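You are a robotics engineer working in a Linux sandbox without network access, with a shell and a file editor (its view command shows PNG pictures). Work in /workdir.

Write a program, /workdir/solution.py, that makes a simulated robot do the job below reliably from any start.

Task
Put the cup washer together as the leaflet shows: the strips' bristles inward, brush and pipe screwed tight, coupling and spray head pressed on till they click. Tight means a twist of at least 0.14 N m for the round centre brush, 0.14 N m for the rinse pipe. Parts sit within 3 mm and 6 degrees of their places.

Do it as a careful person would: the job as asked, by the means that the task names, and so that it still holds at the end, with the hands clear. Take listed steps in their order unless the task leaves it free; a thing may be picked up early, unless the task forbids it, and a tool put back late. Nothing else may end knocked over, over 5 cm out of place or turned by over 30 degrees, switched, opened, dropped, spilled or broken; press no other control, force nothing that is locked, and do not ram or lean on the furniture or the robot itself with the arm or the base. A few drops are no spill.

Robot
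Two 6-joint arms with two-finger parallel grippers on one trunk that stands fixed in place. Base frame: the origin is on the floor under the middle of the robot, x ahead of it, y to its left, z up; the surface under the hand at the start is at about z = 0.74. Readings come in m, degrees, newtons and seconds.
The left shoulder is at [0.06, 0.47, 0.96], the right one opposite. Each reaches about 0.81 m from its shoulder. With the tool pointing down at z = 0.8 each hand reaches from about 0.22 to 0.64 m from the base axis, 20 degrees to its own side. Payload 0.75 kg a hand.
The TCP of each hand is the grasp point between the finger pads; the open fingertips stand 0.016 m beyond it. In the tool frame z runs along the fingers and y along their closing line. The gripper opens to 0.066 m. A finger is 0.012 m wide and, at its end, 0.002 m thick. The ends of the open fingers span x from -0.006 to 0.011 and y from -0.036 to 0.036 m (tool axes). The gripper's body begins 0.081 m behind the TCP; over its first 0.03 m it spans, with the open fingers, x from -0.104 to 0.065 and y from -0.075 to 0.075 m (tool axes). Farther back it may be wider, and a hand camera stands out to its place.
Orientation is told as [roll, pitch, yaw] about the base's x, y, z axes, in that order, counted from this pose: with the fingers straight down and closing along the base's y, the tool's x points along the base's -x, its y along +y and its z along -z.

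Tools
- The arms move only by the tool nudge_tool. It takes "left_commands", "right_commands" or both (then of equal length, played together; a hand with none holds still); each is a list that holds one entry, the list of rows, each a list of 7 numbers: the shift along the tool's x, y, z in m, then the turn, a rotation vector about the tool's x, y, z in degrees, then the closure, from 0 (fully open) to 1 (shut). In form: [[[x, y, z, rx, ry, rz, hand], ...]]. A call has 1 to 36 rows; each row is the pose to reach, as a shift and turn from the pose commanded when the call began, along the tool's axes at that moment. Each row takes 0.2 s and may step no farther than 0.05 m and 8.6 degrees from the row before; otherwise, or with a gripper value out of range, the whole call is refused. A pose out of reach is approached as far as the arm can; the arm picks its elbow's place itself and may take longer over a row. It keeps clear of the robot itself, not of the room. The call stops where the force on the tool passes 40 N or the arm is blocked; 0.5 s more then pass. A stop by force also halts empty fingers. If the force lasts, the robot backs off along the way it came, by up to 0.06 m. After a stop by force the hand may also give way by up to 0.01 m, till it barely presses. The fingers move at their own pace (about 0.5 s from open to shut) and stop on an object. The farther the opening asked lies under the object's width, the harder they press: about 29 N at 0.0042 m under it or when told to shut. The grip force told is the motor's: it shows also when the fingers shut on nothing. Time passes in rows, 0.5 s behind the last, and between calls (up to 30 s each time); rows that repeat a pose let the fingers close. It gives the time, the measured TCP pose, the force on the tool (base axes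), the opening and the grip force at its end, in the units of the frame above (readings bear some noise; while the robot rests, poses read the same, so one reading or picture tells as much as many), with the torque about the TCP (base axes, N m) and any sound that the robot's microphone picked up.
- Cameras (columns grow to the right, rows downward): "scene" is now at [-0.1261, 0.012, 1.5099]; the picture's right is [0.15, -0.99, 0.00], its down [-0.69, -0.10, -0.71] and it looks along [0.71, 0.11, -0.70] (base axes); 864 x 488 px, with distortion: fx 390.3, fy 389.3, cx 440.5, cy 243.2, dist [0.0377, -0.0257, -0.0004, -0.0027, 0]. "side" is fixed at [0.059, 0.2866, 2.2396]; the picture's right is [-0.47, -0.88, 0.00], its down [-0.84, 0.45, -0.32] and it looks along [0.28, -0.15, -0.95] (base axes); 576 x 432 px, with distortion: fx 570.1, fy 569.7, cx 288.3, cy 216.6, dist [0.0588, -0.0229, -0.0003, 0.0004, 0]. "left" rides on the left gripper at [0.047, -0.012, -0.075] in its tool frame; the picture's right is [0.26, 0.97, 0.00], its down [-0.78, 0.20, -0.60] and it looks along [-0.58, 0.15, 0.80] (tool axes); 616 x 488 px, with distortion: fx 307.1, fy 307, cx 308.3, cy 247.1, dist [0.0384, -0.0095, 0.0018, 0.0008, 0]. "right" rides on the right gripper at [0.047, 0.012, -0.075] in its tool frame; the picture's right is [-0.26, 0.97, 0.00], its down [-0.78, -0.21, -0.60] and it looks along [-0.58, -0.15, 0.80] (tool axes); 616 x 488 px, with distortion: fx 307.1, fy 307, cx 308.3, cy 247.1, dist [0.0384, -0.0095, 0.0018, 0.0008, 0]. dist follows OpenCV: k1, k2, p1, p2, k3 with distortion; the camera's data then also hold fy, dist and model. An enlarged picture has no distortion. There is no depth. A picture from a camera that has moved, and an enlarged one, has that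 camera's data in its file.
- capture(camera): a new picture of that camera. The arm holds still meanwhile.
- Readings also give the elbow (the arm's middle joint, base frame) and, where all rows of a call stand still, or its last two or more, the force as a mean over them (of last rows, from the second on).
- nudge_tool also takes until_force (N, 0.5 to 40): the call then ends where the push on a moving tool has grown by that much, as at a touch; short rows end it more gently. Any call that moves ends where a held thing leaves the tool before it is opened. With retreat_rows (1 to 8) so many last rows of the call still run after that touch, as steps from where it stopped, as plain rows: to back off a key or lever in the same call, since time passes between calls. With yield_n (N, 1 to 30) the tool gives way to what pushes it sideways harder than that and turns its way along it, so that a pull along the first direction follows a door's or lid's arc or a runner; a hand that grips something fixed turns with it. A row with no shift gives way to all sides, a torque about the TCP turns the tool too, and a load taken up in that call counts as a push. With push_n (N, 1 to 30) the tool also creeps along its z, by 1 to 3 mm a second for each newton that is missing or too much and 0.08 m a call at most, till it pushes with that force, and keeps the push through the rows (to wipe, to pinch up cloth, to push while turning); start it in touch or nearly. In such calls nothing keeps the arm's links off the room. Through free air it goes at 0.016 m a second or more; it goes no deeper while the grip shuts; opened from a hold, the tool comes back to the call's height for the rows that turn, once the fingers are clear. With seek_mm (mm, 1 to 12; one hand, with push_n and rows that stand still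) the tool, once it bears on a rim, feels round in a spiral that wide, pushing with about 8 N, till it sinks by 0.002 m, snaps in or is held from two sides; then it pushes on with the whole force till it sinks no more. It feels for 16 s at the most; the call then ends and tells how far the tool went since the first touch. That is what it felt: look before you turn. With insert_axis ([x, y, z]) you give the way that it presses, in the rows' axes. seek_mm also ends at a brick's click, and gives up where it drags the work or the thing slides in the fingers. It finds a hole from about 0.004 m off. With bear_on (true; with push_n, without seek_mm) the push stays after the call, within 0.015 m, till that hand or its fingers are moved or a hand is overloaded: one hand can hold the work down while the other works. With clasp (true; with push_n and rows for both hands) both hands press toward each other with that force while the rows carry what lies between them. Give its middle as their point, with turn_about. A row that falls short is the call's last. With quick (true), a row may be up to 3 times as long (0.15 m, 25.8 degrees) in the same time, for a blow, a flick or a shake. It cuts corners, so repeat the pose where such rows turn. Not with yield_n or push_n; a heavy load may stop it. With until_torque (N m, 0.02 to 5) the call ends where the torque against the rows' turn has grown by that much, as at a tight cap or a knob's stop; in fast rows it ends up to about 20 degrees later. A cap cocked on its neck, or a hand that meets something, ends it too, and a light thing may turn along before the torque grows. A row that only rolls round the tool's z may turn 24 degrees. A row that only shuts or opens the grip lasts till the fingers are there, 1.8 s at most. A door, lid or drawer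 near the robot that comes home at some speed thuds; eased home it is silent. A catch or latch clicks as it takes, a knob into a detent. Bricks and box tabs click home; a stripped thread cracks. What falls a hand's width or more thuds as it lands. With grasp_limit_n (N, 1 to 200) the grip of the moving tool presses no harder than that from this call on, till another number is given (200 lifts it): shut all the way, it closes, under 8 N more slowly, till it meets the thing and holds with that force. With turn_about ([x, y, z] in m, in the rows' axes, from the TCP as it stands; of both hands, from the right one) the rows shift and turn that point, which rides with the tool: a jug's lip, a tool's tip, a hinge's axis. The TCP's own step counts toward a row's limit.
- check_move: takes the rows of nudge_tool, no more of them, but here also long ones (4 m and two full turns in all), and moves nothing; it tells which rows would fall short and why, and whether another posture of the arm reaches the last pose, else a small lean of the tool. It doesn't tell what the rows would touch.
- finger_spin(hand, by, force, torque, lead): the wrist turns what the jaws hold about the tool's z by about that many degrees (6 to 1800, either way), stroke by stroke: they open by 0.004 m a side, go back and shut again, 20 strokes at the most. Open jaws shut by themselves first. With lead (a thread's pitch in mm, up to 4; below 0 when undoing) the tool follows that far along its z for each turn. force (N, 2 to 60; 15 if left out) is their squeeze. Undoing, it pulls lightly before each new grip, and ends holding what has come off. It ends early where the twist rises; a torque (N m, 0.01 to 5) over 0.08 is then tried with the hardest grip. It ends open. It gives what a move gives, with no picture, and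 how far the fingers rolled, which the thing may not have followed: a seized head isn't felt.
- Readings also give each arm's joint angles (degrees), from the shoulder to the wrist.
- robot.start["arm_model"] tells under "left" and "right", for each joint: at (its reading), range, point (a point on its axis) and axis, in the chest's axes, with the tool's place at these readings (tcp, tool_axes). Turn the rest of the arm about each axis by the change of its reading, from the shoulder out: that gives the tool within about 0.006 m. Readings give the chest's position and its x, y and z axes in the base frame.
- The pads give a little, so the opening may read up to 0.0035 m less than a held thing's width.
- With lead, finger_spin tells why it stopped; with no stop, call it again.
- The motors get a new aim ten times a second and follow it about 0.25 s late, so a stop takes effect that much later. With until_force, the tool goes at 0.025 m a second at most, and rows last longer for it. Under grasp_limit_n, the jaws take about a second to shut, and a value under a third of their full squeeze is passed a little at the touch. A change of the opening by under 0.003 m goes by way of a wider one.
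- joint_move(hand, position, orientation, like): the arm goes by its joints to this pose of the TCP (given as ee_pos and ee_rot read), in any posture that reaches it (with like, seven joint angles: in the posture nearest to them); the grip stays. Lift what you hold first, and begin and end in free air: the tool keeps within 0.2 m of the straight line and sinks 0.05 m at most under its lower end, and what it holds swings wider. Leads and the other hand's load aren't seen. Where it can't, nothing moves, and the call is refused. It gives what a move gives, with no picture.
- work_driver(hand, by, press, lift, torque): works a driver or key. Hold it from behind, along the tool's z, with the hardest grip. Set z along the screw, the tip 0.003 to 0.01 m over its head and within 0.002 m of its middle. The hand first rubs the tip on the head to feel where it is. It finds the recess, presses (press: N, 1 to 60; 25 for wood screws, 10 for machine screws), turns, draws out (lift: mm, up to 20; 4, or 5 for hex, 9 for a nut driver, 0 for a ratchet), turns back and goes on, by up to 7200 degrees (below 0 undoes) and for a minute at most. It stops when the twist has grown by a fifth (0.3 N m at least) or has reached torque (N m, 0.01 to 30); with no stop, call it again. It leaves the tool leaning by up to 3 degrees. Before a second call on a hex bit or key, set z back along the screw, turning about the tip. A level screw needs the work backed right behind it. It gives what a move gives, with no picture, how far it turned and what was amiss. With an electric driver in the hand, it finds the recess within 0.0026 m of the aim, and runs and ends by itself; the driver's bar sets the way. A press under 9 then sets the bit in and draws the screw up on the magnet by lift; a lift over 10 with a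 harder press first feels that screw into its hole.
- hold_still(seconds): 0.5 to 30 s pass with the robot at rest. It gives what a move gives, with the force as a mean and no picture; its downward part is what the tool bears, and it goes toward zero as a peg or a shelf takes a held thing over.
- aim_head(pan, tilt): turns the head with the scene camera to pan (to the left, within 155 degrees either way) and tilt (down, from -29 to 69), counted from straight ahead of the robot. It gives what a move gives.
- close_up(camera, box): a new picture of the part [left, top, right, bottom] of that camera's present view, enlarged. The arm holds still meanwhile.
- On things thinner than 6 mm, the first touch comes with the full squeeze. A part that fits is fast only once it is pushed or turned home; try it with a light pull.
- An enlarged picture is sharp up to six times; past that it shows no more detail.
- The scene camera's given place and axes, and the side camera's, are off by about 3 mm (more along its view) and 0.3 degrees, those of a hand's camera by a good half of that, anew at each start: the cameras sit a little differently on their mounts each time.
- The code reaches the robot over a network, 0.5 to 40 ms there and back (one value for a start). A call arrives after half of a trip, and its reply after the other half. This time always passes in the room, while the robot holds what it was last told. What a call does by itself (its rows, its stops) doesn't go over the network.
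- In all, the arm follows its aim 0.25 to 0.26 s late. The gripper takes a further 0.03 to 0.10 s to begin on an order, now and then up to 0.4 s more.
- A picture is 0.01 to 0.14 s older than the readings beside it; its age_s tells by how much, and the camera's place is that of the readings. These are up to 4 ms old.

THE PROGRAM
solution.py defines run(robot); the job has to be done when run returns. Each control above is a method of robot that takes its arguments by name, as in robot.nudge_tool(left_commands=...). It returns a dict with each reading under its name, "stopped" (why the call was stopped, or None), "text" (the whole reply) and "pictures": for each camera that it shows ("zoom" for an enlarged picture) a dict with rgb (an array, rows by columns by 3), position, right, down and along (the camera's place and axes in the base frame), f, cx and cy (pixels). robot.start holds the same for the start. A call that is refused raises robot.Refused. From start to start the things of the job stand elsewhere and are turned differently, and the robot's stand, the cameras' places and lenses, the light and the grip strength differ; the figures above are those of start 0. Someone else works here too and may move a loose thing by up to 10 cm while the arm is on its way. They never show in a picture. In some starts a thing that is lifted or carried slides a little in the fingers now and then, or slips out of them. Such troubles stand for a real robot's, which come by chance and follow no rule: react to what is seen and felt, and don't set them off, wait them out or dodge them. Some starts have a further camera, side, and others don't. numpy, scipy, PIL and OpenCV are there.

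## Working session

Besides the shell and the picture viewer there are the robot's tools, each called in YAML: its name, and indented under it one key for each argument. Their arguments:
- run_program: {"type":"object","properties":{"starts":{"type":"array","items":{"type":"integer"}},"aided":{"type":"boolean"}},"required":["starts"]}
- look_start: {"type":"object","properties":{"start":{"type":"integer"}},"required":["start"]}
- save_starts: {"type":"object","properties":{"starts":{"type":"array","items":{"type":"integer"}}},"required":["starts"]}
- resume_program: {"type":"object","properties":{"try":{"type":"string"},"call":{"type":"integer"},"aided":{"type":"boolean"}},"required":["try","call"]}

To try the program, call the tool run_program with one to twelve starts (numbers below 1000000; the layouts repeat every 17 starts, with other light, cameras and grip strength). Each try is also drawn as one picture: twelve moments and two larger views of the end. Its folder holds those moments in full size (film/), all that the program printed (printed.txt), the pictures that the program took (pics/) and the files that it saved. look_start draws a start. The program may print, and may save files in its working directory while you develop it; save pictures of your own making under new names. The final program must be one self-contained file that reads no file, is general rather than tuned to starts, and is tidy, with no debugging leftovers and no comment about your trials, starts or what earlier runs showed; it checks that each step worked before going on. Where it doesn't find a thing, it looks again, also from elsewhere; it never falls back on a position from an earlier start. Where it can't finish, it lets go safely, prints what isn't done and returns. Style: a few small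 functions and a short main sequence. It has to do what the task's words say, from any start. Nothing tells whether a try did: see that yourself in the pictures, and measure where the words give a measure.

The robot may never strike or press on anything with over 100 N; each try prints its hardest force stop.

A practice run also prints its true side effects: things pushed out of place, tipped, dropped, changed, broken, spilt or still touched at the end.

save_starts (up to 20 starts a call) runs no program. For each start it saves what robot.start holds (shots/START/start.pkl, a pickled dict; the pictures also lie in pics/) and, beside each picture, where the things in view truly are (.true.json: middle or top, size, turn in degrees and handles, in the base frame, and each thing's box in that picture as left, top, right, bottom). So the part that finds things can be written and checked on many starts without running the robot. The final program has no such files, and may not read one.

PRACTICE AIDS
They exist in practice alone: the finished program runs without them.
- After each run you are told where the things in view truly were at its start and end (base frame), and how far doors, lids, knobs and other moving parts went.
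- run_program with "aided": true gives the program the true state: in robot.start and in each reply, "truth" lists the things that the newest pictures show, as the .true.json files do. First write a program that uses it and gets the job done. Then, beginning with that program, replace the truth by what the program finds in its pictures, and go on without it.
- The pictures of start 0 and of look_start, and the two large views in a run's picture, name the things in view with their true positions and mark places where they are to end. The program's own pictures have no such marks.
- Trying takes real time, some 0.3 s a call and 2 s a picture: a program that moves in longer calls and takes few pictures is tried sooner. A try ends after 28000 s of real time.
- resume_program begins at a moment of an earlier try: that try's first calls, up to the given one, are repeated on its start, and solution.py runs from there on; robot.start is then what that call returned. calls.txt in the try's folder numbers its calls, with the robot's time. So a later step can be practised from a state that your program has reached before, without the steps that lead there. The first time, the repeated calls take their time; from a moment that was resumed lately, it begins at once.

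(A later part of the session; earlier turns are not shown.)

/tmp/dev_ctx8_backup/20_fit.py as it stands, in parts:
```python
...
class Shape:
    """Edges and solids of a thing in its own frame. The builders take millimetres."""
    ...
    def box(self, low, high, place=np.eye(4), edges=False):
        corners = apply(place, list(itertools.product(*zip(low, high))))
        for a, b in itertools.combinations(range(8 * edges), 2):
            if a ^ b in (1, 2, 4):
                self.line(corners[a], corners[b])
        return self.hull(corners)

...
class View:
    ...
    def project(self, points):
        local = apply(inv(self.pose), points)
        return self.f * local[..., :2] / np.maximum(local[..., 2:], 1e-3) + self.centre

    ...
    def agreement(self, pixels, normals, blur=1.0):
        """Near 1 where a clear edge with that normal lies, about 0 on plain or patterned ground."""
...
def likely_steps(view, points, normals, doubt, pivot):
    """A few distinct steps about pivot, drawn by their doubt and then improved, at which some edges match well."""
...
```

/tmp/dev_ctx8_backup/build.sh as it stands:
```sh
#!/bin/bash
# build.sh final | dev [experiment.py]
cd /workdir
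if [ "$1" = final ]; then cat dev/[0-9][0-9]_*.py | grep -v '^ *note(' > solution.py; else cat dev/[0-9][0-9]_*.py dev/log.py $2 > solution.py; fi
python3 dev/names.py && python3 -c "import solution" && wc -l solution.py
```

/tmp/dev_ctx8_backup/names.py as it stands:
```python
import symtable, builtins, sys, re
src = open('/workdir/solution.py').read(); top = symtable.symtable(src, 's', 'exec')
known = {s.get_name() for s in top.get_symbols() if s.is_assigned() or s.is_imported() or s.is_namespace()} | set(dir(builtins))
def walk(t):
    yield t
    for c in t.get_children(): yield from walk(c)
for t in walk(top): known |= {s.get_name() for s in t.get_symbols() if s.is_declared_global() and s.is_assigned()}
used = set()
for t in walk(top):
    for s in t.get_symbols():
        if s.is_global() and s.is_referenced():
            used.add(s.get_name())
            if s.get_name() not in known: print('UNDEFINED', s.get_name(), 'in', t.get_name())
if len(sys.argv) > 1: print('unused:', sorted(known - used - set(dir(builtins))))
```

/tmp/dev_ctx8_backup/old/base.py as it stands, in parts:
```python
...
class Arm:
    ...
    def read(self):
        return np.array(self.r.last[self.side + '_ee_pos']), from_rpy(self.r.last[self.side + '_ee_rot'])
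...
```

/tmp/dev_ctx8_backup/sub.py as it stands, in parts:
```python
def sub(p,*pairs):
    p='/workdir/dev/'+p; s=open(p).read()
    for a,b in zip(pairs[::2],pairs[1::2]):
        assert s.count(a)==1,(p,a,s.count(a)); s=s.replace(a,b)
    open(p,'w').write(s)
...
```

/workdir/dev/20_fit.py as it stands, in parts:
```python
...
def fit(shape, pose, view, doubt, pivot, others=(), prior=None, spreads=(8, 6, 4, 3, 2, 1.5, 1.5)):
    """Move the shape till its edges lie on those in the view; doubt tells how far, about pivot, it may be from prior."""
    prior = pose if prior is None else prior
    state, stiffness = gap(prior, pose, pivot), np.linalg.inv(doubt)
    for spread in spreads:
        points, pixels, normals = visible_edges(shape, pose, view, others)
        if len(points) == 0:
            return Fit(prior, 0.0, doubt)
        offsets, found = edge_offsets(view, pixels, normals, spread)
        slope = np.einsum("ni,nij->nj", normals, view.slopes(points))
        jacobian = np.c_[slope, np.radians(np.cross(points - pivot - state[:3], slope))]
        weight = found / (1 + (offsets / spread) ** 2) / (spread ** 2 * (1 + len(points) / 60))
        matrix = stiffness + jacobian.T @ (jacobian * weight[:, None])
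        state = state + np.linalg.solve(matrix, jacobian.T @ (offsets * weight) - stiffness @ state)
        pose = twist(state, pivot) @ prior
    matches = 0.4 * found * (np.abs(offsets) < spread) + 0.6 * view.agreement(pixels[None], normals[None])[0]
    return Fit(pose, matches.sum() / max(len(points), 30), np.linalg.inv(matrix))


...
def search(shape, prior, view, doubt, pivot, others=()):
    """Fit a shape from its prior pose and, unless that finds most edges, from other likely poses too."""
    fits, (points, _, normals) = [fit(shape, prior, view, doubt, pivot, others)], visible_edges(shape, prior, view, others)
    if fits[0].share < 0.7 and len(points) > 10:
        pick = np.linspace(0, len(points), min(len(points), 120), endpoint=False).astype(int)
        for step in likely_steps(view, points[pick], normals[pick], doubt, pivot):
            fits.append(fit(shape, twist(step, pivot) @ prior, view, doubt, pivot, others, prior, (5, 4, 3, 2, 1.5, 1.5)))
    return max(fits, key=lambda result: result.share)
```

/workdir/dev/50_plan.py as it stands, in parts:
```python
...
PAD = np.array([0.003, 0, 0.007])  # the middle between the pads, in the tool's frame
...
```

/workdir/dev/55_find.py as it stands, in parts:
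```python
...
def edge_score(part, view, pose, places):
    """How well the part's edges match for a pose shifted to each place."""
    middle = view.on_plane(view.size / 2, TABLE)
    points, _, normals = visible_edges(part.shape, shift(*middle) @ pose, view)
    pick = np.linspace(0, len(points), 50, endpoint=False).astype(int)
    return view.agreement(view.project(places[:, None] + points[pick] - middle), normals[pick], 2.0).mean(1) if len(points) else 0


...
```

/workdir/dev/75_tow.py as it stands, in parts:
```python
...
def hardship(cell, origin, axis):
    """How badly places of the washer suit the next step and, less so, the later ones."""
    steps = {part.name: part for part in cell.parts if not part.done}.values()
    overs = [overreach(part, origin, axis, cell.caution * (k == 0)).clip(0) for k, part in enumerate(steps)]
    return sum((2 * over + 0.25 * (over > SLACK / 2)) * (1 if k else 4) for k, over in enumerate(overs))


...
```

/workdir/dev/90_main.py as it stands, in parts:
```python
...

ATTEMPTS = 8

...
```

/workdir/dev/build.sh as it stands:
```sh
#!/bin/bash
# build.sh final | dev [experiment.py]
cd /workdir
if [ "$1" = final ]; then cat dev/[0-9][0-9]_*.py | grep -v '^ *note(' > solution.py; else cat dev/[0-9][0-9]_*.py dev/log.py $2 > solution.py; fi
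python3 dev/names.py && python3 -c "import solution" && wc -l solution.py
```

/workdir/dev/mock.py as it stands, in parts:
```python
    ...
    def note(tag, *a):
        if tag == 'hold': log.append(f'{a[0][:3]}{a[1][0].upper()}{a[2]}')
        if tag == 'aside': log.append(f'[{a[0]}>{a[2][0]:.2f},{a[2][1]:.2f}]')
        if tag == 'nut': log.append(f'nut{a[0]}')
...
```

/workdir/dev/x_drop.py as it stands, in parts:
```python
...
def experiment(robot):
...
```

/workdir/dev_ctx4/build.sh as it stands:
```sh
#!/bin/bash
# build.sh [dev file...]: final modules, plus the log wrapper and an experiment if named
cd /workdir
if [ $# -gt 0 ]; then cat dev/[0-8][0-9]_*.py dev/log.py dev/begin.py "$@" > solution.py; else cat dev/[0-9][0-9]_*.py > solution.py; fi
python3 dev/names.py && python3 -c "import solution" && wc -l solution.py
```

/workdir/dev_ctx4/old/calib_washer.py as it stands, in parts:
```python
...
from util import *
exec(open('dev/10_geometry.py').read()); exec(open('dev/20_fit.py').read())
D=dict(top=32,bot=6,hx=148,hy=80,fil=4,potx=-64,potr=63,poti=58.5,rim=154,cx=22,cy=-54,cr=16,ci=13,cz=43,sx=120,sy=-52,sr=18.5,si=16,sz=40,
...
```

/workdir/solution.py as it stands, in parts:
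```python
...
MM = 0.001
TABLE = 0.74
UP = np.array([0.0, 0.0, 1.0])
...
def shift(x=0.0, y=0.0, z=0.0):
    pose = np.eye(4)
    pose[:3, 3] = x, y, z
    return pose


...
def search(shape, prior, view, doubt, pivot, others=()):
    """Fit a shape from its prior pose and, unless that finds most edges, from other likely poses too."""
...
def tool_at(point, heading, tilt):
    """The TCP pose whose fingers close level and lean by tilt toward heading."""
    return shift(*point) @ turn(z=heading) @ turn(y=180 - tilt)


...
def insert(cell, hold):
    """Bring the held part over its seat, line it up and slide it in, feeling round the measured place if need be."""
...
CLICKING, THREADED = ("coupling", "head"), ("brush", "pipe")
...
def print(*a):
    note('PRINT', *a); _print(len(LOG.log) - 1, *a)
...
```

```bash
cd /workdir; export OMP_NUM_THREADS=1 OPENBLAS_NUM_THREADS=1; sed -i 's/^ATTEMPTS = 8/ATTEMPTS = 10/' dev/90_main.py; dev/build.sh final; python3 dev/names.py x; python3 - <<'EOF'
import ast,re
src=open('/workdir/solution.py').read(); tree=ast.parse(src)
for f in ast.walk(tree):
    if isinstance(f,ast.FunctionDef):
        st={n.id for n in ast.walk(f) if isinstance(n,ast.Name) and isinstance(n.ctx,ast.Store)}|{a.arg for a in f.args.args}
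        ld={n.id for n in ast.walk(f) if isinstance(n,ast.Name) and isinstance(n.ctx,ast.Load)}
        un=st-ld-{'_','self'}
        if un: print('unused local',f.name,un)
        L=f.end_lineno-f.lineno+1
        if L>22: print('long',f.name,L)
attrs={n.attr for n in ast.walk(tree) if isinstance(n,ast.Attribute) and isinstance(n.ctx,ast.Load)}
for c in tree.body:
    if isinstance(c,ast.ClassDef):
        for m in c.body:
            if isinstance(m,ast.FunctionDef) and not m.name.startswith('__') and m.name not in attrs: print('unused method',c.name,m.name)
stored={n.attr for n in ast.walk(tree) if isinstance(n,ast.Attribute) and isinstance(n.ctx,ast.Store)}
print('attrs never read',stored-attrs)
print('max line',max(map(len,src.splitlines())), sum(len(l)>130 for l in src.splitlines()))
print([l for l in src.splitlines() if re.search(r'note\(|truth|open\(|pickle|start \d|TODO|debug',l)])
EOF
tail -5 solution.py | cat -A | tail -4; grep -n "print(" solution.py
```

```text
1988 solution.py
unused: ['TABLE_TOP', 'block_points', 'run']
long likely_steps 24
attrs never read set()
max line 138 3
[]
        print("The hands could not be cleared:", trouble)$
    print("Not done:", ", ".join(part.name for part in cell.parts if not part.done))$
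$
$
1959:            print("Trouble:", trouble)
1980:        print("The cup washer is put together.")
1985:        print("The hands could not be cleared:", trouble)
1986:    print("Not done:", ", ".join(part.name for part in cell.parts if not part.done))
```

```bash
cd /workdir; export OMP_NUM_THREADS=1 OPENBLAS_NUM_THREADS=1; grep -n "TABLE_TOP\|block_points" dev/*.py | cut -c1-150; awk 'length>128{print FILENAME": "FNR": "$0}' dev/[0-9][0-9]_*.py | grep -v 'note('
```

```text
dev/25_shapes.py:46:TABLE_TOP = Shape().box((-2000, -2000, -50), (2000, 2000, 0)), shift(z=TABLE)
dev/50_plan.py:155:def block_points(low, high):
dev/50_plan.py:161:BODY = MM * np.vstack([block_points(*corners) for corners in BODY_BOXES])
dev/50_plan.py: 66:                     yield tool_at(at + 0.006 * UP, heading, tilt) @ shift(*-PAD - back * MM * UP), abs(tilt) / 2 + 5 * back, width
dev/55_find.py: 9:     "yellow": [(-0.1, -0.35, 0), (0, -0.5, -0.15), (0.18, -0.7, -0.36), (0.18, -0.42, -0.6), (0, -0.95, 0), (-0.14, -0.7, 0.28)],
dev/55_find.py: 134:     return view.agreement(view.project(places[:, None] + points[pick] - middle), normals[pick], 2.0).mean(1) if len(points) else 0
dev/75_tow.py: 91:     able = np.logical_and.accumulate((room >= np.minimum(room[0] - 0.003, 0.018).clip(min(room[0].min(), 0.008))).all(-1)) & (reach < 0.7)
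dev/75_tow.py: 95:     efforts = tow.effort + (0.3 if hitch.name in CLICKING else 0.08) + 0.02 * np.arange(len(origins))[:, None] + (reach - 0.6).clip(0)
dev/75_tow.py: 96:     scores = efforts + struck @ np.array([5 if part.kind.stand else 0.1 + part.radius for part in parts]) + hardship(cell, origins, axes)
```

```bash
cd /workdir; export OMP_NUM_THREADS=1 OPENBLAS_NUM_THREADS=1; cat > /tmp/e2.py <<'EOF'
import sys
sys.path.insert(0,'dev')
from sub import *
sub('25_shapes.py', 'TABLE_TOP = Shape().box((-2000, -2000, -50), (2000, 2000, 0)), shift(z=TABLE)\n', '')
sub('50_plan.py', '''                    yield tool_at(at + 0.006 * UP, heading, tilt) @ shift(*-PAD - back * MM * UP), abs(tilt) / 2 + 5 * back, width
''', '''                    grasp = tool_at(at + 0.006 * UP, heading, tilt) @ shift(*-PAD - back * MM * UP)
                    yield grasp, abs(tilt) / 2 + 5 * back, width
''')
sub('55_find.py', '''(0.18, -0.42, -0.6), (0, -0.95, 0), (-0.14, -0.7, 0.28)],''', '''(0.18, -0.42, -0.6),
               (0, -0.95, 0), (-0.14, -0.7, 0.28)],''',
'''    pick = np.linspace(0, len(points), 50, endpoint=False).astype(int)
    return view.agreement(view.project(places[:, None] + points[pick] - middle), normals[pick], 2.0).mean(1) if len(points) else 0
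''', '''    if len(points) == 0:
        return 0
    some = np.linspace(0, len(points), 50, endpoint=False).astype(int)
    return view.agreement(view.project(places[:, None] + points[some] - middle), normals[some], 2.0).mean(1)
''')
sub('20_fit.py', '''        pick = np.linspace(0, len(points), min(len(points), 120), endpoint=False).astype(int)
        for step in likely_steps(view, points[pick], normals[pick], doubt, pivot):''', '''        some = np.linspace(0, len(points), min(len(points), 120), endpoint=False).astype(int)
        for step in likely_steps(view, points[some], normals[some], doubt, pivot):''')
sub('75_tow.py', '''    able = np.logical_and.accumulate((room >= np.minimum(room[0] - 0.003, 0.018).clip(min(room[0].min(), 0.008))).all(-1)) & (reach < 0.7)
''', '''    least_room = np.minimum(room[0] - 0.003, 0.018).clip(min(room[0].min(), 0.008))
    able = np.logical_and.accumulate((room >= least_room).all(-1)) & (reach < 0.7)
''', '''    efforts = tow.effort + (0.3 if hitch.name in CLICKING else 0.08) + 0.02 * np.arange(len(origins))[:, None] + (reach - 0.6).clip(0)
    scores = efforts + struck @ np.array([5 if part.kind.stand else 0.1 + part.radius for part in parts]) + hardship(cell, origins, axes)
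''', '''    taking = 0.3 if hitch.name in CLICKING else 0.08
    efforts = tow.effort + taking + 0.02 * np.arange(len(origins))[:, None] + (reach - 0.6).clip(0)
    clearing = struck @ np.array([5 if part.kind.stand else 0.1 + part.radius for part in parts])
    scores = efforts + clearing + hardship(cell, origins, axes)
''')
EOF
python3 /tmp/e2.py
cat > dev/build.sh <<'EOF'
#!/bin/bash
# build.sh final | dev [experiment.py]
cd /workdir
if [ "$1" = final ]; then printf '%s\n' "$(cat dev/[0-9][0-9]_*.py | grep -v '^ *note(')" > solution.py; else cat dev/[0-9][0-9]_*.py dev/log.py $2 > solution.py; fi
python3 dev/names.py && python3 -c "import solution" && wc -l solution.py
EOF
dev/build.sh final; (cd dev; python3 mock.py 3 > /tmp/m1.txt 2>&1 & python3 t_redetect.py 026:197 148 coupling > /tmp/r1.txt 2>&1; wait); cat /tmp/m1.txt /tmp/r1.txt; cat dev/log.py; cp solution.py dev/final_a.txt
```

```text
1992 solution.py
3 14s pot 0.43,0.10 yaw -116: cagR10 sieR10 <socketR20 8cm -13d> couR30 <socketR20 8cm -16d> bruR45 strL20 strL5 strL20 strL5 rinL0 pipR0 nut30 sleL30 resR10 heaR0
[([0.45, 0.132, 0.754], [0.028, 0.028, 0.056])]
[157, 158] 7s
   [428. 129. 740.] [-0. -0.  1.] share 0.50 tone 0.81 score 0.80
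   [426. 129. 740.] [-0. -0.  1.] share 0.50 tone 0.82 score 0.80
   [413. 128. 759.] [ 0.98  0.03 -0.22] share 0.52 tone 0.93 score 0.74
   [413. 129. 759.] [ 0.98 -0.   -0.22] share 0.48 tone 0.93 score 0.70
   [494.  43. 774.] [-0.01  0.01  1.  ] share 0.49 tone 0.59 score 0.63
   [494.  44. 774.] [-0.01  0.    1.  ] share 0.47 tone 0.61 score 0.62


import pickle, time, traceback
class Log:
    def __init__(self, robot):
        self.robot, self.start, self.Refused, self.log, self.t = robot, robot.start, robot.Refused, [], 0
        self.add('start', {}, robot.start)
    def add(self, name, kw, r):
        d = {k: v for k, v in r.items() if k != 'pictures'}
        d['pictures'] = {c: {k: v for k, v in p.items() if k != 'rgb'} for c, p in (r.get('pictures') or {}).items()}
        self.t = r.get('t', self.t)
        if 'CELL' in globals(): d['rig'] = CELL.rig.state.copy(); d['bias'] = {s: a.bias.copy() for s, a in CELL.arms.items()}
        self.log.append((name, kw, d))
        if r.get('stopped') and 'until_torque' not in kw: note('STOPPED', r['stopped'])
        if 'heard' in r.get('text', ''): note('HEARD', r['text'][r['text'].index('heard'):][:40].split('\n')[0])
    def __getattr__(self, name):
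        def call(**kw):
            if self.t > globals().get('LIMIT', 2300): raise SystemError('time limit of the practice log')
            r = getattr(self.robot, name)(**kw)
            self.add(name, kw, r)
            return r
        return call
    def save(self):
        pickle.dump(self.log, open('log.pkl', 'wb')); pickle.dump(NOTES, open('notes.pkl', 'wb')); open('detail.txt', 'w').write('\n'.join(LINES) + '\n')
np.set_printoptions(precision=2, suppress=True, linewidth=200, formatter={'float': lambda x: f'{x:.3g}' if abs(x) < 100 else f'{x:.0f}'})
NOTES, LINES = [], []
def fmt(x):
    if isinstance(x, np.ndarray) and x.shape == (6,): return str(np.round(x * [1e3, 1e3, 1e3, 1, 1, 1], 1))
    if isinstance(x, np.ndarray) and x.shape == (4, 4): return f'{np.round(1e3 * x[:3, 3], 1)} lean {np.degrees(x[:2, 2]).round(1)} yaw {bearing(x[:3, 0]):.0f}'
    return f'{x:.3g}' if isinstance(x, float) else str(x)
def note(tag, *a):
    n = len(LOG.log) - 1
    if a and isinstance(a[0], View):
        view, shape, pose, share = a[:4]
        name = {id(v): k for k, v in {**SHAPES, 'washer': WASHER, 'washer+': WASHER_WITH_PIPE}.items()}.get(id(shape), '?')
        NOTES.append(dict(tag=tag, n=view.n, name=name, cam=view.pose, pose=pose, share=share, camera=view.name, width=view.opening, hand=view.hand and view.hand[1], extra=a[4:]))
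        if tag == 'guess': return
        a = (view.name[0], name, f'{share:.2f}', *a[4:])
    LINES.append(f'{n} t{LOG.t:.0f} {tag} ' + ' '.join(map(fmt, a)))
    if tag == 'STEP': LOG.save()
_look, _Cell, _run, _print = Rig.look, Cell, run, print
def look(self, name, *a, **k):
    view = _look(self, name, *a, **k)
    view.n, view.opening = len(LOG.log) - 1, self.arms[name].width if name in self.arms else None
    return view
Rig.look = look
def Cell(robot):
    global CELL
    CELL = _Cell(robot)
    return CELL
def print(*a):
    note('PRINT', *a); _print(len(LOG.log) - 1, *a)
def run(robot):
    global LOG
    LOG = Log(robot); t0 = time.process_time()
    try: globals().get('experiment', _run)(LOG)
    except Exception: _print(traceback.format_exc()[-900:]); note('CRASH', traceback.format_exc())
    finally: note('END', f'cpu {time.process_time() - t0:.0f}'); LOG.save()
```

run_program:
  starts: [204,205,206,207,208,209,210,211,212,213,214,215]
  aided: false

```text
start 204: the program ran to its end; ended at 1818 s after 1061 calls; force stops 0; side effects: none; picture: runs/027_start204/film.png
truly, at the start (base frame, m): blue cup washer middle [0.483, 0.097, 0.817], turned -178.0 degrees; brush strip middle [0.654, 0.471, 0.826], turned -114.0 degrees; brush strip middle [0.633, 0.424, 0.826], turned -114.0 degrees; brush strip middle [0.612, 0.377, 0.826], turned -114.0 degrees; brush strip middle [0.59, 0.329, 0.826], turned -114.0 degrees; grey pot ring middle [0.405, 0.35, 0.757], turned -15.0 degrees; drain sieve middle [0.403, -0.091, 0.754], turned -177.0 degrees; orange tablet cage middle [0.431, -0.044, 0.759], turned -11.0 degrees; white valve sleeve middle [0.38, -0.311, 0.753], turned -26.0 degrees; green cup rest middle [0.374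, -0.207, 0.749], turned 94.0 degrees; round centre brush middle [0.552, -0.07, 0.831], turned 63.0 degrees; brass hose coupling middle [0.29, 0.201, 0.768], turned -167.0 degrees; rinse pipe middle [0.512, -0.15, 0.818], turned 63.0 degrees; yellow spray head middle [0.283, -0.1, 0.751], turned 52.0 degrees; peg holder middle [0.533, -0.107, 0.755], turned -117.0 degrees; mustard dip middle [0.365, -0.39, 0.751], turned -93.0 degrees
truly, at the end (base frame, m): blue cup washer middle [0.416, 0.107, 0.817], turned -173.0 degrees; brush strip middle [0.509, 0.152, 0.844], turned -38.0 degrees; brush strip middle [0.518, 0.088, 0.844], turned -128.0 degrees; brush strip middle [0.445, 0.143, 0.844], turned 52.0 degrees; brush strip middle [0.454, 0.08, 0.844], turned 142.0 degrees; grey pot ring middle [0.481, 0.116, 0.901], turned 142.0 degrees; drain sieve middle [0.293, 0.144, 0.788], turned -20.0 degrees; orange tablet cage middle [0.384, 0.158, 0.793], turned 7.0 degrees; white valve sleeve middle [0.343, 0.098, 0.821], turned -108.0 degrees; green cup rest middle [0.343, 0.097, 0.843], turned 7.0 degrees; round centre brush middle [0.482, 0.116, 0.856], turned 129.0 degrees; brass hose coupling middle [0.304, 0.038, 0.808], turned 171.0 degrees; rinse pipe middle [0.343, 0.098, 0.849], turned 97.0 degrees; yellow spray head middle [0.343, 0.098, 0.908], turned 77.0 degrees; herb dip middle [0.365, -0.485, 0.751], turned -89.0 degrees; brown pizza box right front ear middle [0.332, -0.641, 0.741], turned to -0.0 degrees (shut 90.0, open 0.0)
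truly, parts that move: brown pizza box right front ear turns from 90 (shut) to 0 (open) degrees: -0 at the start, -0 to -0 on the way, -0 at the end
Trouble: the strip does not go in
Trouble: stopped in row 11 (right hand): the held thing left the tool; the commanded pose is now the measured one
The cup washer is put together.

start 205: the program ran to its end; ended at 1304 s after 718 calls; force stops 0; side effects: none; picture: runs/027_start205/film.png
truly, at the start (base frame, m): blue cup washer middle [0.44, -0.056, 0.817], turned -84.0 degrees; brush strip middle [0.614, 0.339, 0.826], turned -80.0 degrees; brush strip middle [0.624, 0.288, 0.826], turned -80.0 degrees; brush strip middle [0.633, 0.237, 0.826], turned -80.0 degrees; brush strip middle [0.643, 0.186, 0.826], turned -80.0 degrees; grey pot ring middle [0.474, 0.212, 0.757], turned 122.0 degrees; drain sieve middle [0.309, -0.129, 0.754], turned -173.0 degrees; orange tablet cage middle [0.324, 0.194, 0.759], turned 43.0 degrees; white valve sleeve middle [0.282, -0.215, 0.753], turned -107.0 degrees; green cup rest middle [0.333, -0.328, 0.749], turned 82.0 degrees; round centre brush middle [0.513, -0.31, 0.831], turned 105.0 degrees; brass hose coupling middle [0.301, 0.049, 0.768], turned 174.0 degrees; rinse pipe middle [0.536, -0.397, 0.818], turned 105.0 degrees; yellow spray head middle [0.575, -0.174, 0.751], turned -175.0 degrees; peg holder middle [0.524, -0.35, 0.755], turned -75.0 degrees; salt stick middle [0.515, -0.515, 0.751], turned 178.0 degrees
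truly, at the end (base frame, m): blue cup washer middle [0.398, 0.03, 0.817], turned -92.0 degrees; brush strip middle [0.433, 0.127, 0.844], turned -46.0 degrees; brush strip middle [0.431, 0.063, 0.844], turned -137.0 degrees; brush strip middle [0.367, 0.065, 0.844], turned 133.0 degrees; brush strip middle [0.369, 0.129, 0.844], turned 43.0 degrees; grey pot ring middle [0.4, 0.097, 0.901], turned 30.0 degrees; drain sieve middle [0.344, -0.086, 0.788], turned 78.0 degrees; orange tablet cage middle [0.344, 0.005, 0.793], turned 100.0 degrees; white valve sleeve middle [0.397, -0.044, 0.821], turned 101.0 degrees; green cup rest middle [0.396, -0.044, 0.843], turned -2.0 degrees; round centre brush middle [0.4, 0.096, 0.856], turned -122.0 degrees; brass hose coupling middle [0.449, -0.091, 0.808], turned 172.0 degrees; rinse pipe middle [0.396, -0.044, 0.849], turned 24.0 degrees; yellow spray head middle [0.396, -0.044, 0.908], turned -146.0 degrees; mustard dip middle [0.365, -0.54, 0.751], turned -93.0 degrees; herb dip middle [0.365, -0.635, 0.751], turned -89.0 degrees
The cup washer is put together.

start 206: the program ran to its end; ended at 3173 s after 1357 calls; force stops 0; side effects: none; picture: runs/027_start206/film.png
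truly, at the start (base frame, m): blue cup washer middle [0.527, 0.018, 0.817], turned 88.0 degrees; brush strip middle [0.475, 0.398, 0.826], turned -93.0 degrees; brush strip middle [0.473, 0.346, 0.826], turned -93.0 degrees; brush strip middle [0.47, 0.294, 0.826], turned -93.0 degrees; brush strip middle [0.468, 0.242, 0.826], turned -93.0 degrees; grey pot ring middle [0.345, 0.284, 0.757], turned -1.0 degrees; drain sieve middle [0.377, -0.178, 0.754], turned 44.0 degrees; orange tablet cage middle [0.283, 0.064, 0.759], turned 110.0 degrees; white valve sleeve middle [0.607, -0.405, 0.753], turned -6.0 degrees; green cup rest middle [0.393, -0.286, 0.749], turned -112.0 degrees; round centre brush middle [0.627, -0.23, 0.831], turned 110.0 degrees; brass hose coupling middle [0.395, 0.161, 0.768], turned -101.0 degrees; rinse pipe middle [0.658, -0.314, 0.818], turned 110.0 degrees; yellow spray head middle [0.402, -0.036, 0.751], turned 142.0 degrees; mustard dip middle [0.365, -0.49, 0.751], turned -93.0 degrees; peg holder middle [0.641, -0.269, 0.755], turned -70.0 degrees
truly, at the end (base frame, m): blue cup washer middle [0.362, -0.07, 0.817], turned 93.0 degrees; brush strip middle [0.336, -0.169, 0.844], turned 138.0 degrees; brush strip middle [0.396, -0.101, 0.844], turned -42.0 degrees; brush strip middle [0.332, -0.105, 0.844], turned 48.0 degrees; brush strip middle [0.4, -0.165, 0.844], turned -132.0 degrees; grey pot ring middle [0.366, -0.135, 0.901], turned 170.0 degrees; drain sieve middle [0.407, 0.051, 0.788], turned 118.0 degrees; orange tablet cage middle [0.414, -0.04, 0.793], turned -144.0 degrees; white valve sleeve middle [0.358, 0.004, 0.821], turned -89.0 degrees; green cup rest middle [0.358, 0.004, 0.843], turned -177.0 degrees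; round centre brush middle [0.366, -0.136, 0.856], turned 114.0 degrees; brass hose coupling middle [0.301, 0.047, 0.808], turned -94.0 degrees; rinse pipe middle [0.358, 0.004, 0.849], turned 114.0 degrees; yellow spray head middle [0.358, 0.004, 0.908], turned 25.0 degrees; herb dip middle [0.365, -0.585, 0.751], turned -89.0 degrees; mustard dip middle [0.365, -0.49, 0.751], turned -93.0 degrees
Trouble: stopped in row 8 (left hand): the held thing left the tool; the commanded pose is now the measured one
Trouble: the coupling is not where it was seen
Trouble: the coupling is not where it was seen
Trouble: the coupling is not where it was seen
Trouble: no hand can bring the coupling to its seat
Trouble: the coupling is not where it was seen
Trouble: the coupling is not where it was seen
Trouble: the coupling is not where it was seen
Trouble: the coupling is not where it was seen
The cup washer is put together.

start 207: the program ran to its end; ended at 1306 s after 734 calls; force stops 0; side effects: none; picture: runs/027_start207/film.png
truly, at the start (base frame, m): blue cup washer middle [0.523, -0.005, 0.817], turned -88.0 degrees; brush strip middle [0.609, 0.393, 0.826], turned -113.0 degrees; brush strip middle [0.588, 0.345, 0.826], turned -113.0 degrees; brush strip middle [0.568, 0.297, 0.826], turned -113.0 degrees; brush strip middle [0.547, 0.249, 0.826], turned -113.0 degrees; grey pot ring middle [0.381, 0.302, 0.757], turned 6.0 degrees; drain sieve middle [0.375, 0.004, 0.754], turned -60.0 degrees; orange tablet cage middle [0.357, -0.159, 0.759], turned 8.0 degrees; white valve sleeve middle [0.318, 0.167, 0.753], turned 150.0 degrees; green cup rest middle [0.276, -0.328, 0.749], turned -23.0 degrees; round centre brush middle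 [0.451, -0.273, 0.831], turned 86.0 degrees; brass hose coupling middle [0.344, 0.11, 0.768], turned 57.0 degrees; rinse pipe middle [0.444, -0.363, 0.818], turned 86.0 degrees; yellow spray head middle [0.278, -0.124, 0.751], turned 94.0 degrees; peg holder middle [0.448, -0.315, 0.755], turned -94.0 degrees; mustard dip middle [0.365, -0.49, 0.751], turned -93.0 degrees
truly, at the end (base frame, m): blue cup washer middle [0.4, 0.052, 0.817], turned -120.0 degrees; brush strip middle [0.477, 0.121, 0.844], turned -75.0 degrees; brush strip middle [0.389, 0.098, 0.844], turned 105.0 degrees; brush strip middle [0.444, 0.065, 0.844], turned -165.0 degrees; brush strip middle [0.421, 0.153, 0.844], turned 15.0 degrees; grey pot ring middle [0.433, 0.11, 0.901], turned -114.0 degrees; drain sieve middle [0.295, -0.024, 0.788], turned -120.0 degrees; orange tablet cage middle [0.34, 0.056, 0.793], turned -7.0 degrees; white valve sleeve middle [0.363, -0.012, 0.821], turned 134.0 degrees; green cup rest middle [0.362, -0.012, 0.843], turned 150.0 degrees; round centre brush middle [0.433, 0.109, 0.856], turned -141.0 degrees; brass hose coupling middle [0.386, -0.079, 0.808], turned -32.0 degrees; rinse pipe middle [0.363, -0.012, 0.849], turned 53.0 degrees; yellow spray head middle [0.363, -0.012, 0.908], turned 153.0 degrees; herb dip middle [0.365, -0.585, 0.751], turned -89.0 degrees; mustard dip middle [0.365, -0.49, 0.751], turned -93.0 degrees
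Trouble: the brush is not tight
The cup washer is put together.

start 208: the program ran to its end; ended at 1335 s after 773 calls; force stops 0; side effects: none; picture: runs/027_start208/film.png
truly, at the start (base frame, m): blue cup washer middle [0.49, 0.01, 0.817], turned -90.0 degrees; brush strip middle [0.515, 0.366, 0.826], turned -88.0 degrees; brush strip middle [0.517, 0.315, 0.826], turned -88.0 degrees; brush strip middle [0.519, 0.263, 0.826], turned -88.0 degrees; brush strip middle [0.521, 0.211, 0.826], turned -88.0 degrees; grey pot ring middle [0.354, 0.298, 0.757], turned 2.0 degrees; drain sieve middle [0.591, -0.188, 0.754], turned -2.0 degrees; orange tablet cage middle [0.369, -0.352, 0.759], turned 65.0 degrees; white valve sleeve middle [0.609, -0.028, 0.753], turned -135.0 degrees; green cup rest middle [0.416, -0.236, 0.749], turned -90.0 degrees; round centre brush middle [0.556, -0.279, 0.831], turned 99.0 degrees; brass hose coupling middle [0.342, -0.019, 0.768], turned -109.0 degrees; rinse pipe middle [0.57, -0.368, 0.818], turned 99.0 degrees; yellow spray head middle [0.672, -0.288, 0.751], turned 22.0 degrees; steel collar middle [0.59, 0.69, 0.761], turned 90.0 degrees; white bearing ring middle [0.59, 0.745, 0.767], turned 90.0 degrees
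truly, at the end (base frame, m): blue cup washer middle [0.381, 0.025, 0.817], turned -109.0 degrees; brush strip middle [0.361, 0.068, 0.844], turned 116.0 degrees; brush strip middle [0.382, 0.128, 0.844], turned 26.0 degrees; brush strip middle [0.423, 0.047, 0.844], turned -154.0 degrees; brush strip middle [0.443, 0.107, 0.844], turned -62.0 degrees; grey pot ring middle [0.402, 0.088, 0.901], turned -106.0 degrees; drain sieve middle [0.294, -0.07, 0.788], turned 72.0 degrees; orange tablet cage middle [0.322, 0.018, 0.793], turned -61.0 degrees; white valve sleeve middle [0.357, -0.045, 0.821], turned 177.0 degrees; green cup rest middle [0.357, -0.044, 0.843], turned -109.0 degrees; round centre brush middle [0.402, 0.088, 0.856], turned -145.0 degrees; brass hose coupling middle [0.393, -0.106, 0.808], turned -152.0 degrees; rinse pipe middle [0.357, -0.045, 0.849], turned 79.0 degrees; yellow spray head middle [0.357, -0.045, 0.908], turned 64.0 degrees; herb dip middle [0.365, -0.585, 0.751], turned -89.0 degrees; mustard dip middle [0.365, -0.49, 0.751], turned -93.0 degrees
Trouble: stopped in row 9 (right hand): the held thing left the tool; the commanded pose is now the measured one
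The cup washer is put together.

start 209: the program ran to its end; ended at 1734 s after 947 calls; force stops 0; side effects: none; picture: runs/027_start209/film.png
truly, at the start (base frame, m): blue cup washer middle [0.499, 0.039, 0.817], turned -86.0 degrees; brush strip middle [0.618, 0.436, 0.826], turned -99.0 degrees; brush strip middle [0.61, 0.384, 0.826], turned -99.0 degrees; brush strip middle [0.602, 0.333, 0.826], turned -99.0 degrees; brush strip middle [0.594, 0.282, 0.826], turned -99.0 degrees; grey pot ring middle [0.433, 0.404, 0.757], turned -67.0 degrees; drain sieve middle [0.336, -0.028, 0.754], turned 131.0 degrees; orange tablet cage middle [0.701, 0.16, 0.759], turned -83.0 degrees; white valve sleeve middle [0.643, -0.101, 0.753], turned -48.0 degrees; green cup rest middle [0.408, -0.211, 0.749], turned 160.0 degrees; round centre brush middle [0.663, -0.223, 0.831], turned 71.0 degrees; brass hose coupling middle [0.359, 0.028, 0.768], turned 47.0 degrees; rinse pipe middle [0.633, -0.307, 0.818], turned 71.0 degrees; yellow spray head middle [0.374, 0.094, 0.751], turned -157.0 degrees; white bearing ring middle [0.64, 0.795, 0.767], turned 90.0 degrees; steel collar middle [0.64, 0.74, 0.761], turned 90.0 degrees
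truly, at the end (base frame, m): blue cup washer middle [0.416, 0.033, 0.817], turned -98.0 degrees; brush strip middle [0.389, 0.072, 0.844], turned 127.0 degrees; brush strip middle [0.398, 0.135, 0.844], turned 37.0 degrees; brush strip middle [0.462, 0.126, 0.844], turned -53.0 degrees; brush strip middle [0.453, 0.062, 0.844], turned -143.0 degrees; grey pot ring middle [0.425, 0.098, 0.901], turned -77.0 degrees; drain sieve middle [0.347, -0.077, 0.788], turned -13.0 degrees; orange tablet cage middle [0.359, 0.015, 0.793], turned -31.0 degrees; white valve sleeve middle [0.405, -0.041, 0.821], turned -70.0 degrees; green cup rest middle [0.406, -0.04, 0.843], turned 172.0 degrees; round centre brush middle [0.425, 0.098, 0.856], turned 123.0 degrees; brass hose coupling middle [0.452, -0.093, 0.808], turned -156.0 degrees; rinse pipe middle [0.405, -0.04, 0.849], turned 107.0 degrees; yellow spray head middle [0.405, -0.04, 0.908], turned -153.0 degrees; herb dip middle [0.415, -0.535, 0.751], turned -89.0 degrees; mustard dip middle [0.415, -0.44, 0.751], turned -93.0 degrees
Trouble: the cage is not where it was seen
Trouble: the cage is not where it was seen
Trouble: the cage is not where it was seen
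The cup washer is put together.

start 210: the program ran to its end; ended at 1501 s after 834 calls; force stops 0; side effects: none; picture: runs/027_start210/film.png
truly, at the start (base frame, m): blue cup washer middle [0.564, -0.006, 0.817], turned -116.0 degrees; brush strip middle [0.592, 0.391, 0.826], turned -90.0 degrees; brush strip middle [0.592, 0.339, 0.826], turned -90.0 degrees; brush strip middle [0.593, 0.287, 0.826], turned -90.0 degrees; brush strip middle [0.593, 0.235, 0.826], turned -90.0 degrees; grey pot ring middle [0.415, 0.257, 0.757], turned 98.0 degrees; drain sieve middle [0.305, 0.036, 0.754], turned 40.0 degrees; orange tablet cage middle [0.362, 0.022, 0.759], turned 24.0 degrees; white valve sleeve middle [0.299, -0.129, 0.753], turned -32.0 degrees; green cup rest middle [0.445, -0.366, 0.749], turned -12.0 degrees; round centre brush middle [0.57, -0.245, 0.831], turned 93.0 degrees; brass hose coupling middle [0.3, 0.22, 0.768], turned 93.0 degrees; rinse pipe middle [0.575, -0.334, 0.818], turned 93.0 degrees; yellow spray head middle [0.386, -0.155, 0.751], turned 65.0 degrees; peg holder middle [0.573, -0.287, 0.755], turned -87.0 degrees; white bearing ring middle [0.59, 0.745, 0.767], turned 90.0 degrees
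truly, at the end (base frame, m): blue cup washer middle [0.398, 0.048, 0.817], turned -122.0 degrees; brush strip middle [0.389, 0.094, 0.844], turned 103.0 degrees; brush strip middle [0.422, 0.148, 0.844], turned 13.0 degrees; brush strip middle [0.477, 0.115, 0.844], turned -77.0 degrees; brush strip middle [0.444, 0.06, 0.844], turned -167.0 degrees; grey pot ring middle [0.433, 0.105, 0.901], turned -42.0 degrees; drain sieve middle [0.292, -0.025, 0.788], turned 30.0 degrees; orange tablet cage middle [0.339, 0.054, 0.793], turned 5.0 degrees; white valve sleeve middle [0.359, -0.015, 0.821], turned 146.0 degrees; green cup rest middle [0.359, -0.015, 0.843], turned -122.0 degrees; round centre brush middle [0.433, 0.104, 0.856], turned -178.0 degrees; brass hose coupling middle [0.381, -0.082, 0.808], turned 106.0 degrees; rinse pipe middle [0.359, -0.015, 0.849], turned 62.0 degrees; yellow spray head middle [0.359, -0.015, 0.908], turned 17.0 degrees; herb dip middle [0.365, -0.585, 0.751], turned -89.0 degrees; mustard dip middle [0.365, -0.49, 0.751], turned -93.0 degrees
Trouble: the sleeve is not where it was seen
The cup washer is put together.

start 211: the program ran to its end; ended at 1466 s after 812 calls; force stops 0; side effects: none; picture: runs/027_start211/film.png
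truly, at the start (base frame, m): blue cup washer middle [0.493, -0.006, 0.817], turned 166.0 degrees; brush strip middle [0.578, 0.375, 0.826], turned -71.0 degrees; brush strip middle [0.595, 0.326, 0.826], turned -71.0 degrees; brush strip middle [0.612, 0.277, 0.826], turned -71.0 degrees; brush strip middle [0.629, 0.227, 0.826], turned -71.0 degrees; grey pot ring middle [0.436, 0.272, 0.757], turned 59.0 degrees; drain sieve middle [0.283, 0.059, 0.754], turned -152.0 degrees; orange tablet cage middle [0.539, -0.165, 0.759], turned -38.0 degrees; white valve sleeve middle [0.443, -0.179, 0.753], turned 177.0 degrees; green cup rest middle [0.361, -0.31, 0.749], turned -169.0 degrees; round centre brush middle [0.654, -0.205, 0.831], turned 73.0 degrees; brass hose coupling middle [0.274, -0.205, 0.768], turned -9.0 degrees; rinse pipe middle [0.627, -0.291, 0.818], turned 73.0 degrees; yellow spray head middle [0.515, -0.289, 0.751], turned -97.0 degrees; steel collar middle [0.59, 0.69, 0.761], turned 90.0 degrees; white bearing ring middle [0.59, 0.745, 0.767], turned 90.0 degrees
truly, at the end (base frame, m): blue cup washer middle [0.417, 0.098, 0.817], turned -167.0 degrees; brush strip middle [0.458, 0.074, 0.844], turned 148.0 degrees; brush strip middle [0.505, 0.152, 0.844], turned -32.0 degrees; brush strip middle [0.52, 0.089, 0.844], turned -122.0 degrees; brush strip middle [0.443, 0.137, 0.844], turned 58.0 degrees; grey pot ring middle [0.481, 0.113, 0.901], turned -178.0 degrees; drain sieve middle [0.291, 0.122, 0.788], turned 46.0 degrees; orange tablet cage middle [0.38, 0.144, 0.793], turned -72.0 degrees; white valve sleeve middle [0.346, 0.081, 0.821], turned 85.0 degrees; green cup rest middle [0.345, 0.081, 0.843], turned 103.0 degrees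; round centre brush middle [0.481, 0.113, 0.856], turned 102.0 degrees; brass hose coupling middle [0.313, 0.018, 0.808], turned 33.0 degrees; rinse pipe middle [0.345, 0.081, 0.849], turned 100.0 degrees; yellow spray head middle [0.345, 0.081, 0.908], turned 157.0 degrees; herb dip middle [0.365, -0.585, 0.751], turned -89.0 degrees; mustard dip middle [0.365, -0.49, 0.751], turned -93.0 degrees
The cup washer is put together.

start 212: the program ran to its end; ended at 1386 s after 769 calls; force stops 0; side effects: none; picture: runs/027_start212/film.png
truly, at the start (base frame, m): blue cup washer middle [0.474, 0.133, 0.817], turned -86.0 degrees; brush strip middle [0.573, 0.505, 0.826], turned -96.0 degrees; brush strip middle [0.568, 0.453, 0.826], turned -96.0 degrees; brush strip middle [0.563, 0.402, 0.826], turned -96.0 degrees; brush strip middle [0.557, 0.35, 0.826], turned -96.0 degrees; grey pot ring middle [0.404, 0.477, 0.757], turned -149.0 degrees; drain sieve middle [0.603, 0.193, 0.754], turned -53.0 degrees; orange tablet cage middle [0.352, 0.163, 0.759], turned 179.0 degrees; white valve sleeve middle [0.288, -0.221, 0.753], turned 99.0 degrees; green cup rest middle [0.372, -0.1, 0.749], turned 16.0 degrees; round centre brush middle [0.557, -0.133, 0.831], turned 62.0 degrees; brass hose coupling middle [0.345, 0.025, 0.768], turned 112.0 degrees; rinse pipe middle [0.514, -0.212, 0.818], turned 62.0 degrees; yellow spray head middle [0.277, -0.092, 0.751], turned -139.0 degrees; peg holder middle [0.537, -0.17, 0.755], turned -118.0 degrees; brush strip holder middle [0.571, 0.427, 0.757], turned -96.0 degrees
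truly, at the end (base frame, m): blue cup washer middle [0.391, 0.035, 0.817], turned -81.0 degrees; brush strip middle [0.418, 0.074, 0.844], turned -126.0 degrees; brush strip middle [0.354, 0.064, 0.844], turned 144.0 degrees; brush strip middle [0.345, 0.127, 0.844], turned 54.0 degrees; brush strip middle [0.409, 0.137, 0.844], turned -36.0 degrees; grey pot ring middle [0.381, 0.1, 0.901], turned 67.0 degrees; drain sieve middle [0.359, -0.09, 0.788], turned -87.0 degrees; orange tablet cage middle [0.342, 0.001, 0.793], turned 174.0 degrees; white valve sleeve middle [0.403, -0.038, 0.821], turned -42.0 degrees; green cup rest middle [0.402, -0.038, 0.843], turned -171.0 degrees; round centre brush middle [0.381, 0.1, 0.856], turned 156.0 degrees; brass hose coupling middle [0.463, -0.075, 0.808], turned 173.0 degrees; rinse pipe middle [0.403, -0.038, 0.849], turned 18.0 degrees; yellow spray head middle [0.403, -0.038, 0.908], turned -131.0 degrees; herb dip middle [0.365, -0.485, 0.751], turned -89.0 degrees; brown pizza box right front ear middle [0.332, -0.641, 0.741], turned to -0.0 degrees (shut 90.0, open 0.0)
truly, parts that move: brown pizza box right front ear turns from 90 (shut) to 0 (open) degrees: -0 at the start, -0 to -0 on the way, -0 at the end
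Trouble: the ring is not where it was seen
The cup washer is put together.

start 213: the program ran to its end; ended at 1472 s after 770 calls; force stops 0; side effects: none; picture: runs/027_start213/film.png
truly, at the start (base frame, m): blue cup washer middle [0.448, 0.07, 0.817], turned -86.0 degrees; brush strip middle [0.458, 0.432, 0.826], turned -93.0 degrees; brush strip middle [0.455, 0.38, 0.826], turned -93.0 degrees; brush strip middle [0.453, 0.328, 0.826], turned -93.0 degrees; brush strip middle [0.451, 0.276, 0.826], turned -93.0 degrees; grey pot ring middle [0.326, 0.32, 0.757], turned 79.0 degrees; drain sieve middle [0.292, 0.022, 0.754], turned 173.0 degrees; orange tablet cage middle [0.605, 0.062, 0.759], turned 145.0 degrees; white valve sleeve middle [0.383, -0.314, 0.753], turned -55.0 degrees; green cup rest middle [0.344, -0.174, 0.749], turned -28.0 degrees; round centre brush middle [0.479, -0.209, 0.831], turned 90.0 degrees; brass hose coupling middle [0.294, 0.176, 0.768], turned -14.0 degrees; rinse pipe middle [0.479, -0.299, 0.818], turned 90.0 degrees; yellow spray head middle [0.323, -0.288, 0.751], turned -87.0 degrees; peg holder middle [0.479, -0.251, 0.755], turned -90.0 degrees; brush strip holder middle [0.46, 0.354, 0.757], turned -93.0 degrees
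truly, at the end (base frame, m): blue cup washer middle [0.394, 0.048, 0.817], turned -92.0 degrees; brush strip middle [0.429, 0.146, 0.844], turned -46.0 degrees; brush strip middle [0.363, 0.083, 0.844], turned 133.0 degrees; brush strip middle [0.365, 0.147, 0.844], turned 43.0 degrees; brush strip middle [0.427, 0.081, 0.844], turned -137.0 degrees; grey pot ring middle [0.396, 0.115, 0.901], turned 33.0 degrees; drain sieve middle [0.339, -0.068, 0.788], turned 123.0 degrees; orange tablet cage middle [0.339, 0.023, 0.793], turned -143.0 degrees; white valve sleeve middle [0.393, -0.026, 0.821], turned 77.0 degrees; green cup rest middle [0.392, -0.025, 0.843], turned -2.0 degrees; round centre brush middle [0.396, 0.114, 0.856], turned -147.0 degrees; brass hose coupling middle [0.445, -0.073, 0.808], turned 144.0 degrees; rinse pipe middle [0.392, -0.026, 0.849], turned 57.0 degrees; yellow spray head middle [0.392, -0.026, 0.908], turned 151.0 degrees; herb dip middle [0.315, -0.535, 0.751], turned -89.0 degrees; mustard dip middle [0.315, -0.44, 0.751], turned -93.0 degrees
Trouble: stopped in row 17 (left hand): the held thing left the tool; the commanded pose is now the measured one
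The cup washer is put together.

start 214: the program ran to its end; ended at 1633 s after 890 calls; force stops 0; side effects: none; picture: runs/027_start214/film.png
truly, at the start (base frame, m): blue cup washer middle [0.635, 0.096, 0.817], turned 177.0 degrees; brush strip middle [0.591, 0.42, 0.826], turned -89.0 degrees; brush strip middle [0.592, 0.368, 0.826], turned -89.0 degrees; brush strip middle [0.592, 0.316, 0.826], turned -89.0 degrees; brush strip middle [0.593, 0.264, 0.826], turned -89.0 degrees; grey pot ring middle [0.437, 0.338, 0.757], turned -156.0 degrees; drain sieve middle [0.405, -0.205, 0.754], turned 98.0 degrees; orange tablet cage middle [0.512, -0.113, 0.759], turned 18.0 degrees; white valve sleeve middle [0.744, -0.246, 0.753], turned 137.0 degrees; green cup rest middle [0.416, -0.297, 0.749], turned 15.0 degrees; round centre brush middle [0.656, -0.112, 0.831], turned 52.0 degrees; brass hose coupling middle [0.426, 0.141, 0.768], turned -129.0 degrees; rinse pipe middle [0.6, -0.182, 0.818], turned 52.0 degrees; yellow spray head middle [0.557, -0.289, 0.751], turned 34.0 degrees; mustard dip middle [0.465, -0.44, 0.751], turned -93.0 degrees; peg holder middle [0.63, -0.145, 0.755], turned -128.0 degrees
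truly, at the end (base frame, m): blue cup washer middle [0.428, 0.01, 0.817], turned -85.0 degrees; brush strip middle [0.387, 0.105, 0.844], turned 50.0 degrees; brush strip middle [0.45, 0.111, 0.844], turned -40.0 degrees; brush strip middle [0.457, 0.047, 0.844], turned -130.0 degrees; brush strip middle [0.393, 0.041, 0.844], turned 140.0 degrees; grey pot ring middle [0.422, 0.075, 0.901], turned 179.0 degrees; drain sieve middle [0.388, -0.112, 0.788], turned -1.0 degrees; orange tablet cage middle [0.377, -0.02, 0.793], turned -175.0 degrees; white valve sleeve middle [0.435, -0.064, 0.821], turned -158.0 degrees; green cup rest middle [0.435, -0.064, 0.843], turned -174.0 degrees; round centre brush middle [0.422, 0.076, 0.856], turned -17.0 degrees; brass hose coupling middle [0.493, -0.104, 0.808], turned -154.0 degrees; rinse pipe middle [0.435, -0.064, 0.849], turned 82.0 degrees; yellow spray head middle [0.435, -0.064, 0.908], turned 70.0 degrees; herb dip middle [0.465, -0.535, 0.751], turned -89.0 degrees; mustard dip middle [0.465, -0.44, 0.751], turned -93.0 degrees
Trouble: the ring is not where it was seen
The cup washer is put together.

start 215: the program ran to its end; ended at 1452 s after 792 calls; force stops 0; side effects: none; picture: runs/027_start215/film.png
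truly, at the start (base frame, m): blue cup washer middle [0.505, 0.082, 0.817], turned 174.0 degrees; brush strip middle [0.61, 0.402, 0.826], turned -96.0 degrees; brush strip middle [0.604, 0.351, 0.826], turned -96.0 degrees; brush strip middle [0.599, 0.299, 0.826], turned -96.0 degrees; brush strip middle [0.593, 0.247, 0.826], turned -96.0 degrees; grey pot ring middle [0.441, 0.353, 0.757], turned 81.0 degrees; drain sieve middle [0.289, 0.201, 0.754], turned -65.0 degrees; orange tablet cage middle [0.403, -0.217, 0.759], turned 161.0 degrees; white valve sleeve middle [0.309, -0.049, 0.753], turned -114.0 degrees; green cup rest middle [0.339, -0.316, 0.749], turned -74.0 degrees; round centre brush middle [0.596, -0.124, 0.831], turned 103.0 degrees; brass hose coupling middle [0.347, 0.225, 0.768], turned 86.0 degrees; rinse pipe middle [0.617, -0.211, 0.818], turned 103.0 degrees; yellow spray head middle [0.478, -0.11, 0.751], turned -97.0 degrees; peg holder middle [0.606, -0.165, 0.755], turned -77.0 degrees; white bearing ring middle [0.59, 0.745, 0.767], turned 90.0 degrees
truly, at the end (base frame, m): blue cup washer middle [0.398, 0.051, 0.817], turned -116.0 degrees; brush strip middle [0.441, 0.067, 0.844], turned -161.0 degrees; brush strip middle [0.384, 0.096, 0.844], turned 109.0 degrees; brush strip middle [0.412, 0.153, 0.844], turned 19.0 degrees; brush strip middle [0.47, 0.124, 0.844], turned -71.0 degrees; grey pot ring middle [0.427, 0.111, 0.901], turned -65.0 degrees; drain sieve middle [0.299, -0.032, 0.788], turned -177.0 degrees; orange tablet cage middle [0.339, 0.052, 0.793], turned -26.0 degrees; white valve sleeve middle [0.365, -0.015, 0.821], turned -36.0 degrees; green cup rest middle [0.365, -0.015, 0.843], turned 154.0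 degrees; round centre brush middle [0.427, 0.11, 0.856], turned 156.0 degrees; brass hose coupling middle [0.393, -0.08, 0.808], turned 137.0 degrees; rinse pipe middle [0.365, -0.015, 0.849], turned 122.0 degrees; yellow spray head middle [0.365, -0.015, 0.908], turned -65.0 degrees; herb dip middle [0.365, -0.585, 0.751], turned -89.0 degrees; mustard dip middle [0.365, -0.49, 0.751], turned -93.0 degrees
The cup washer is put together.
```

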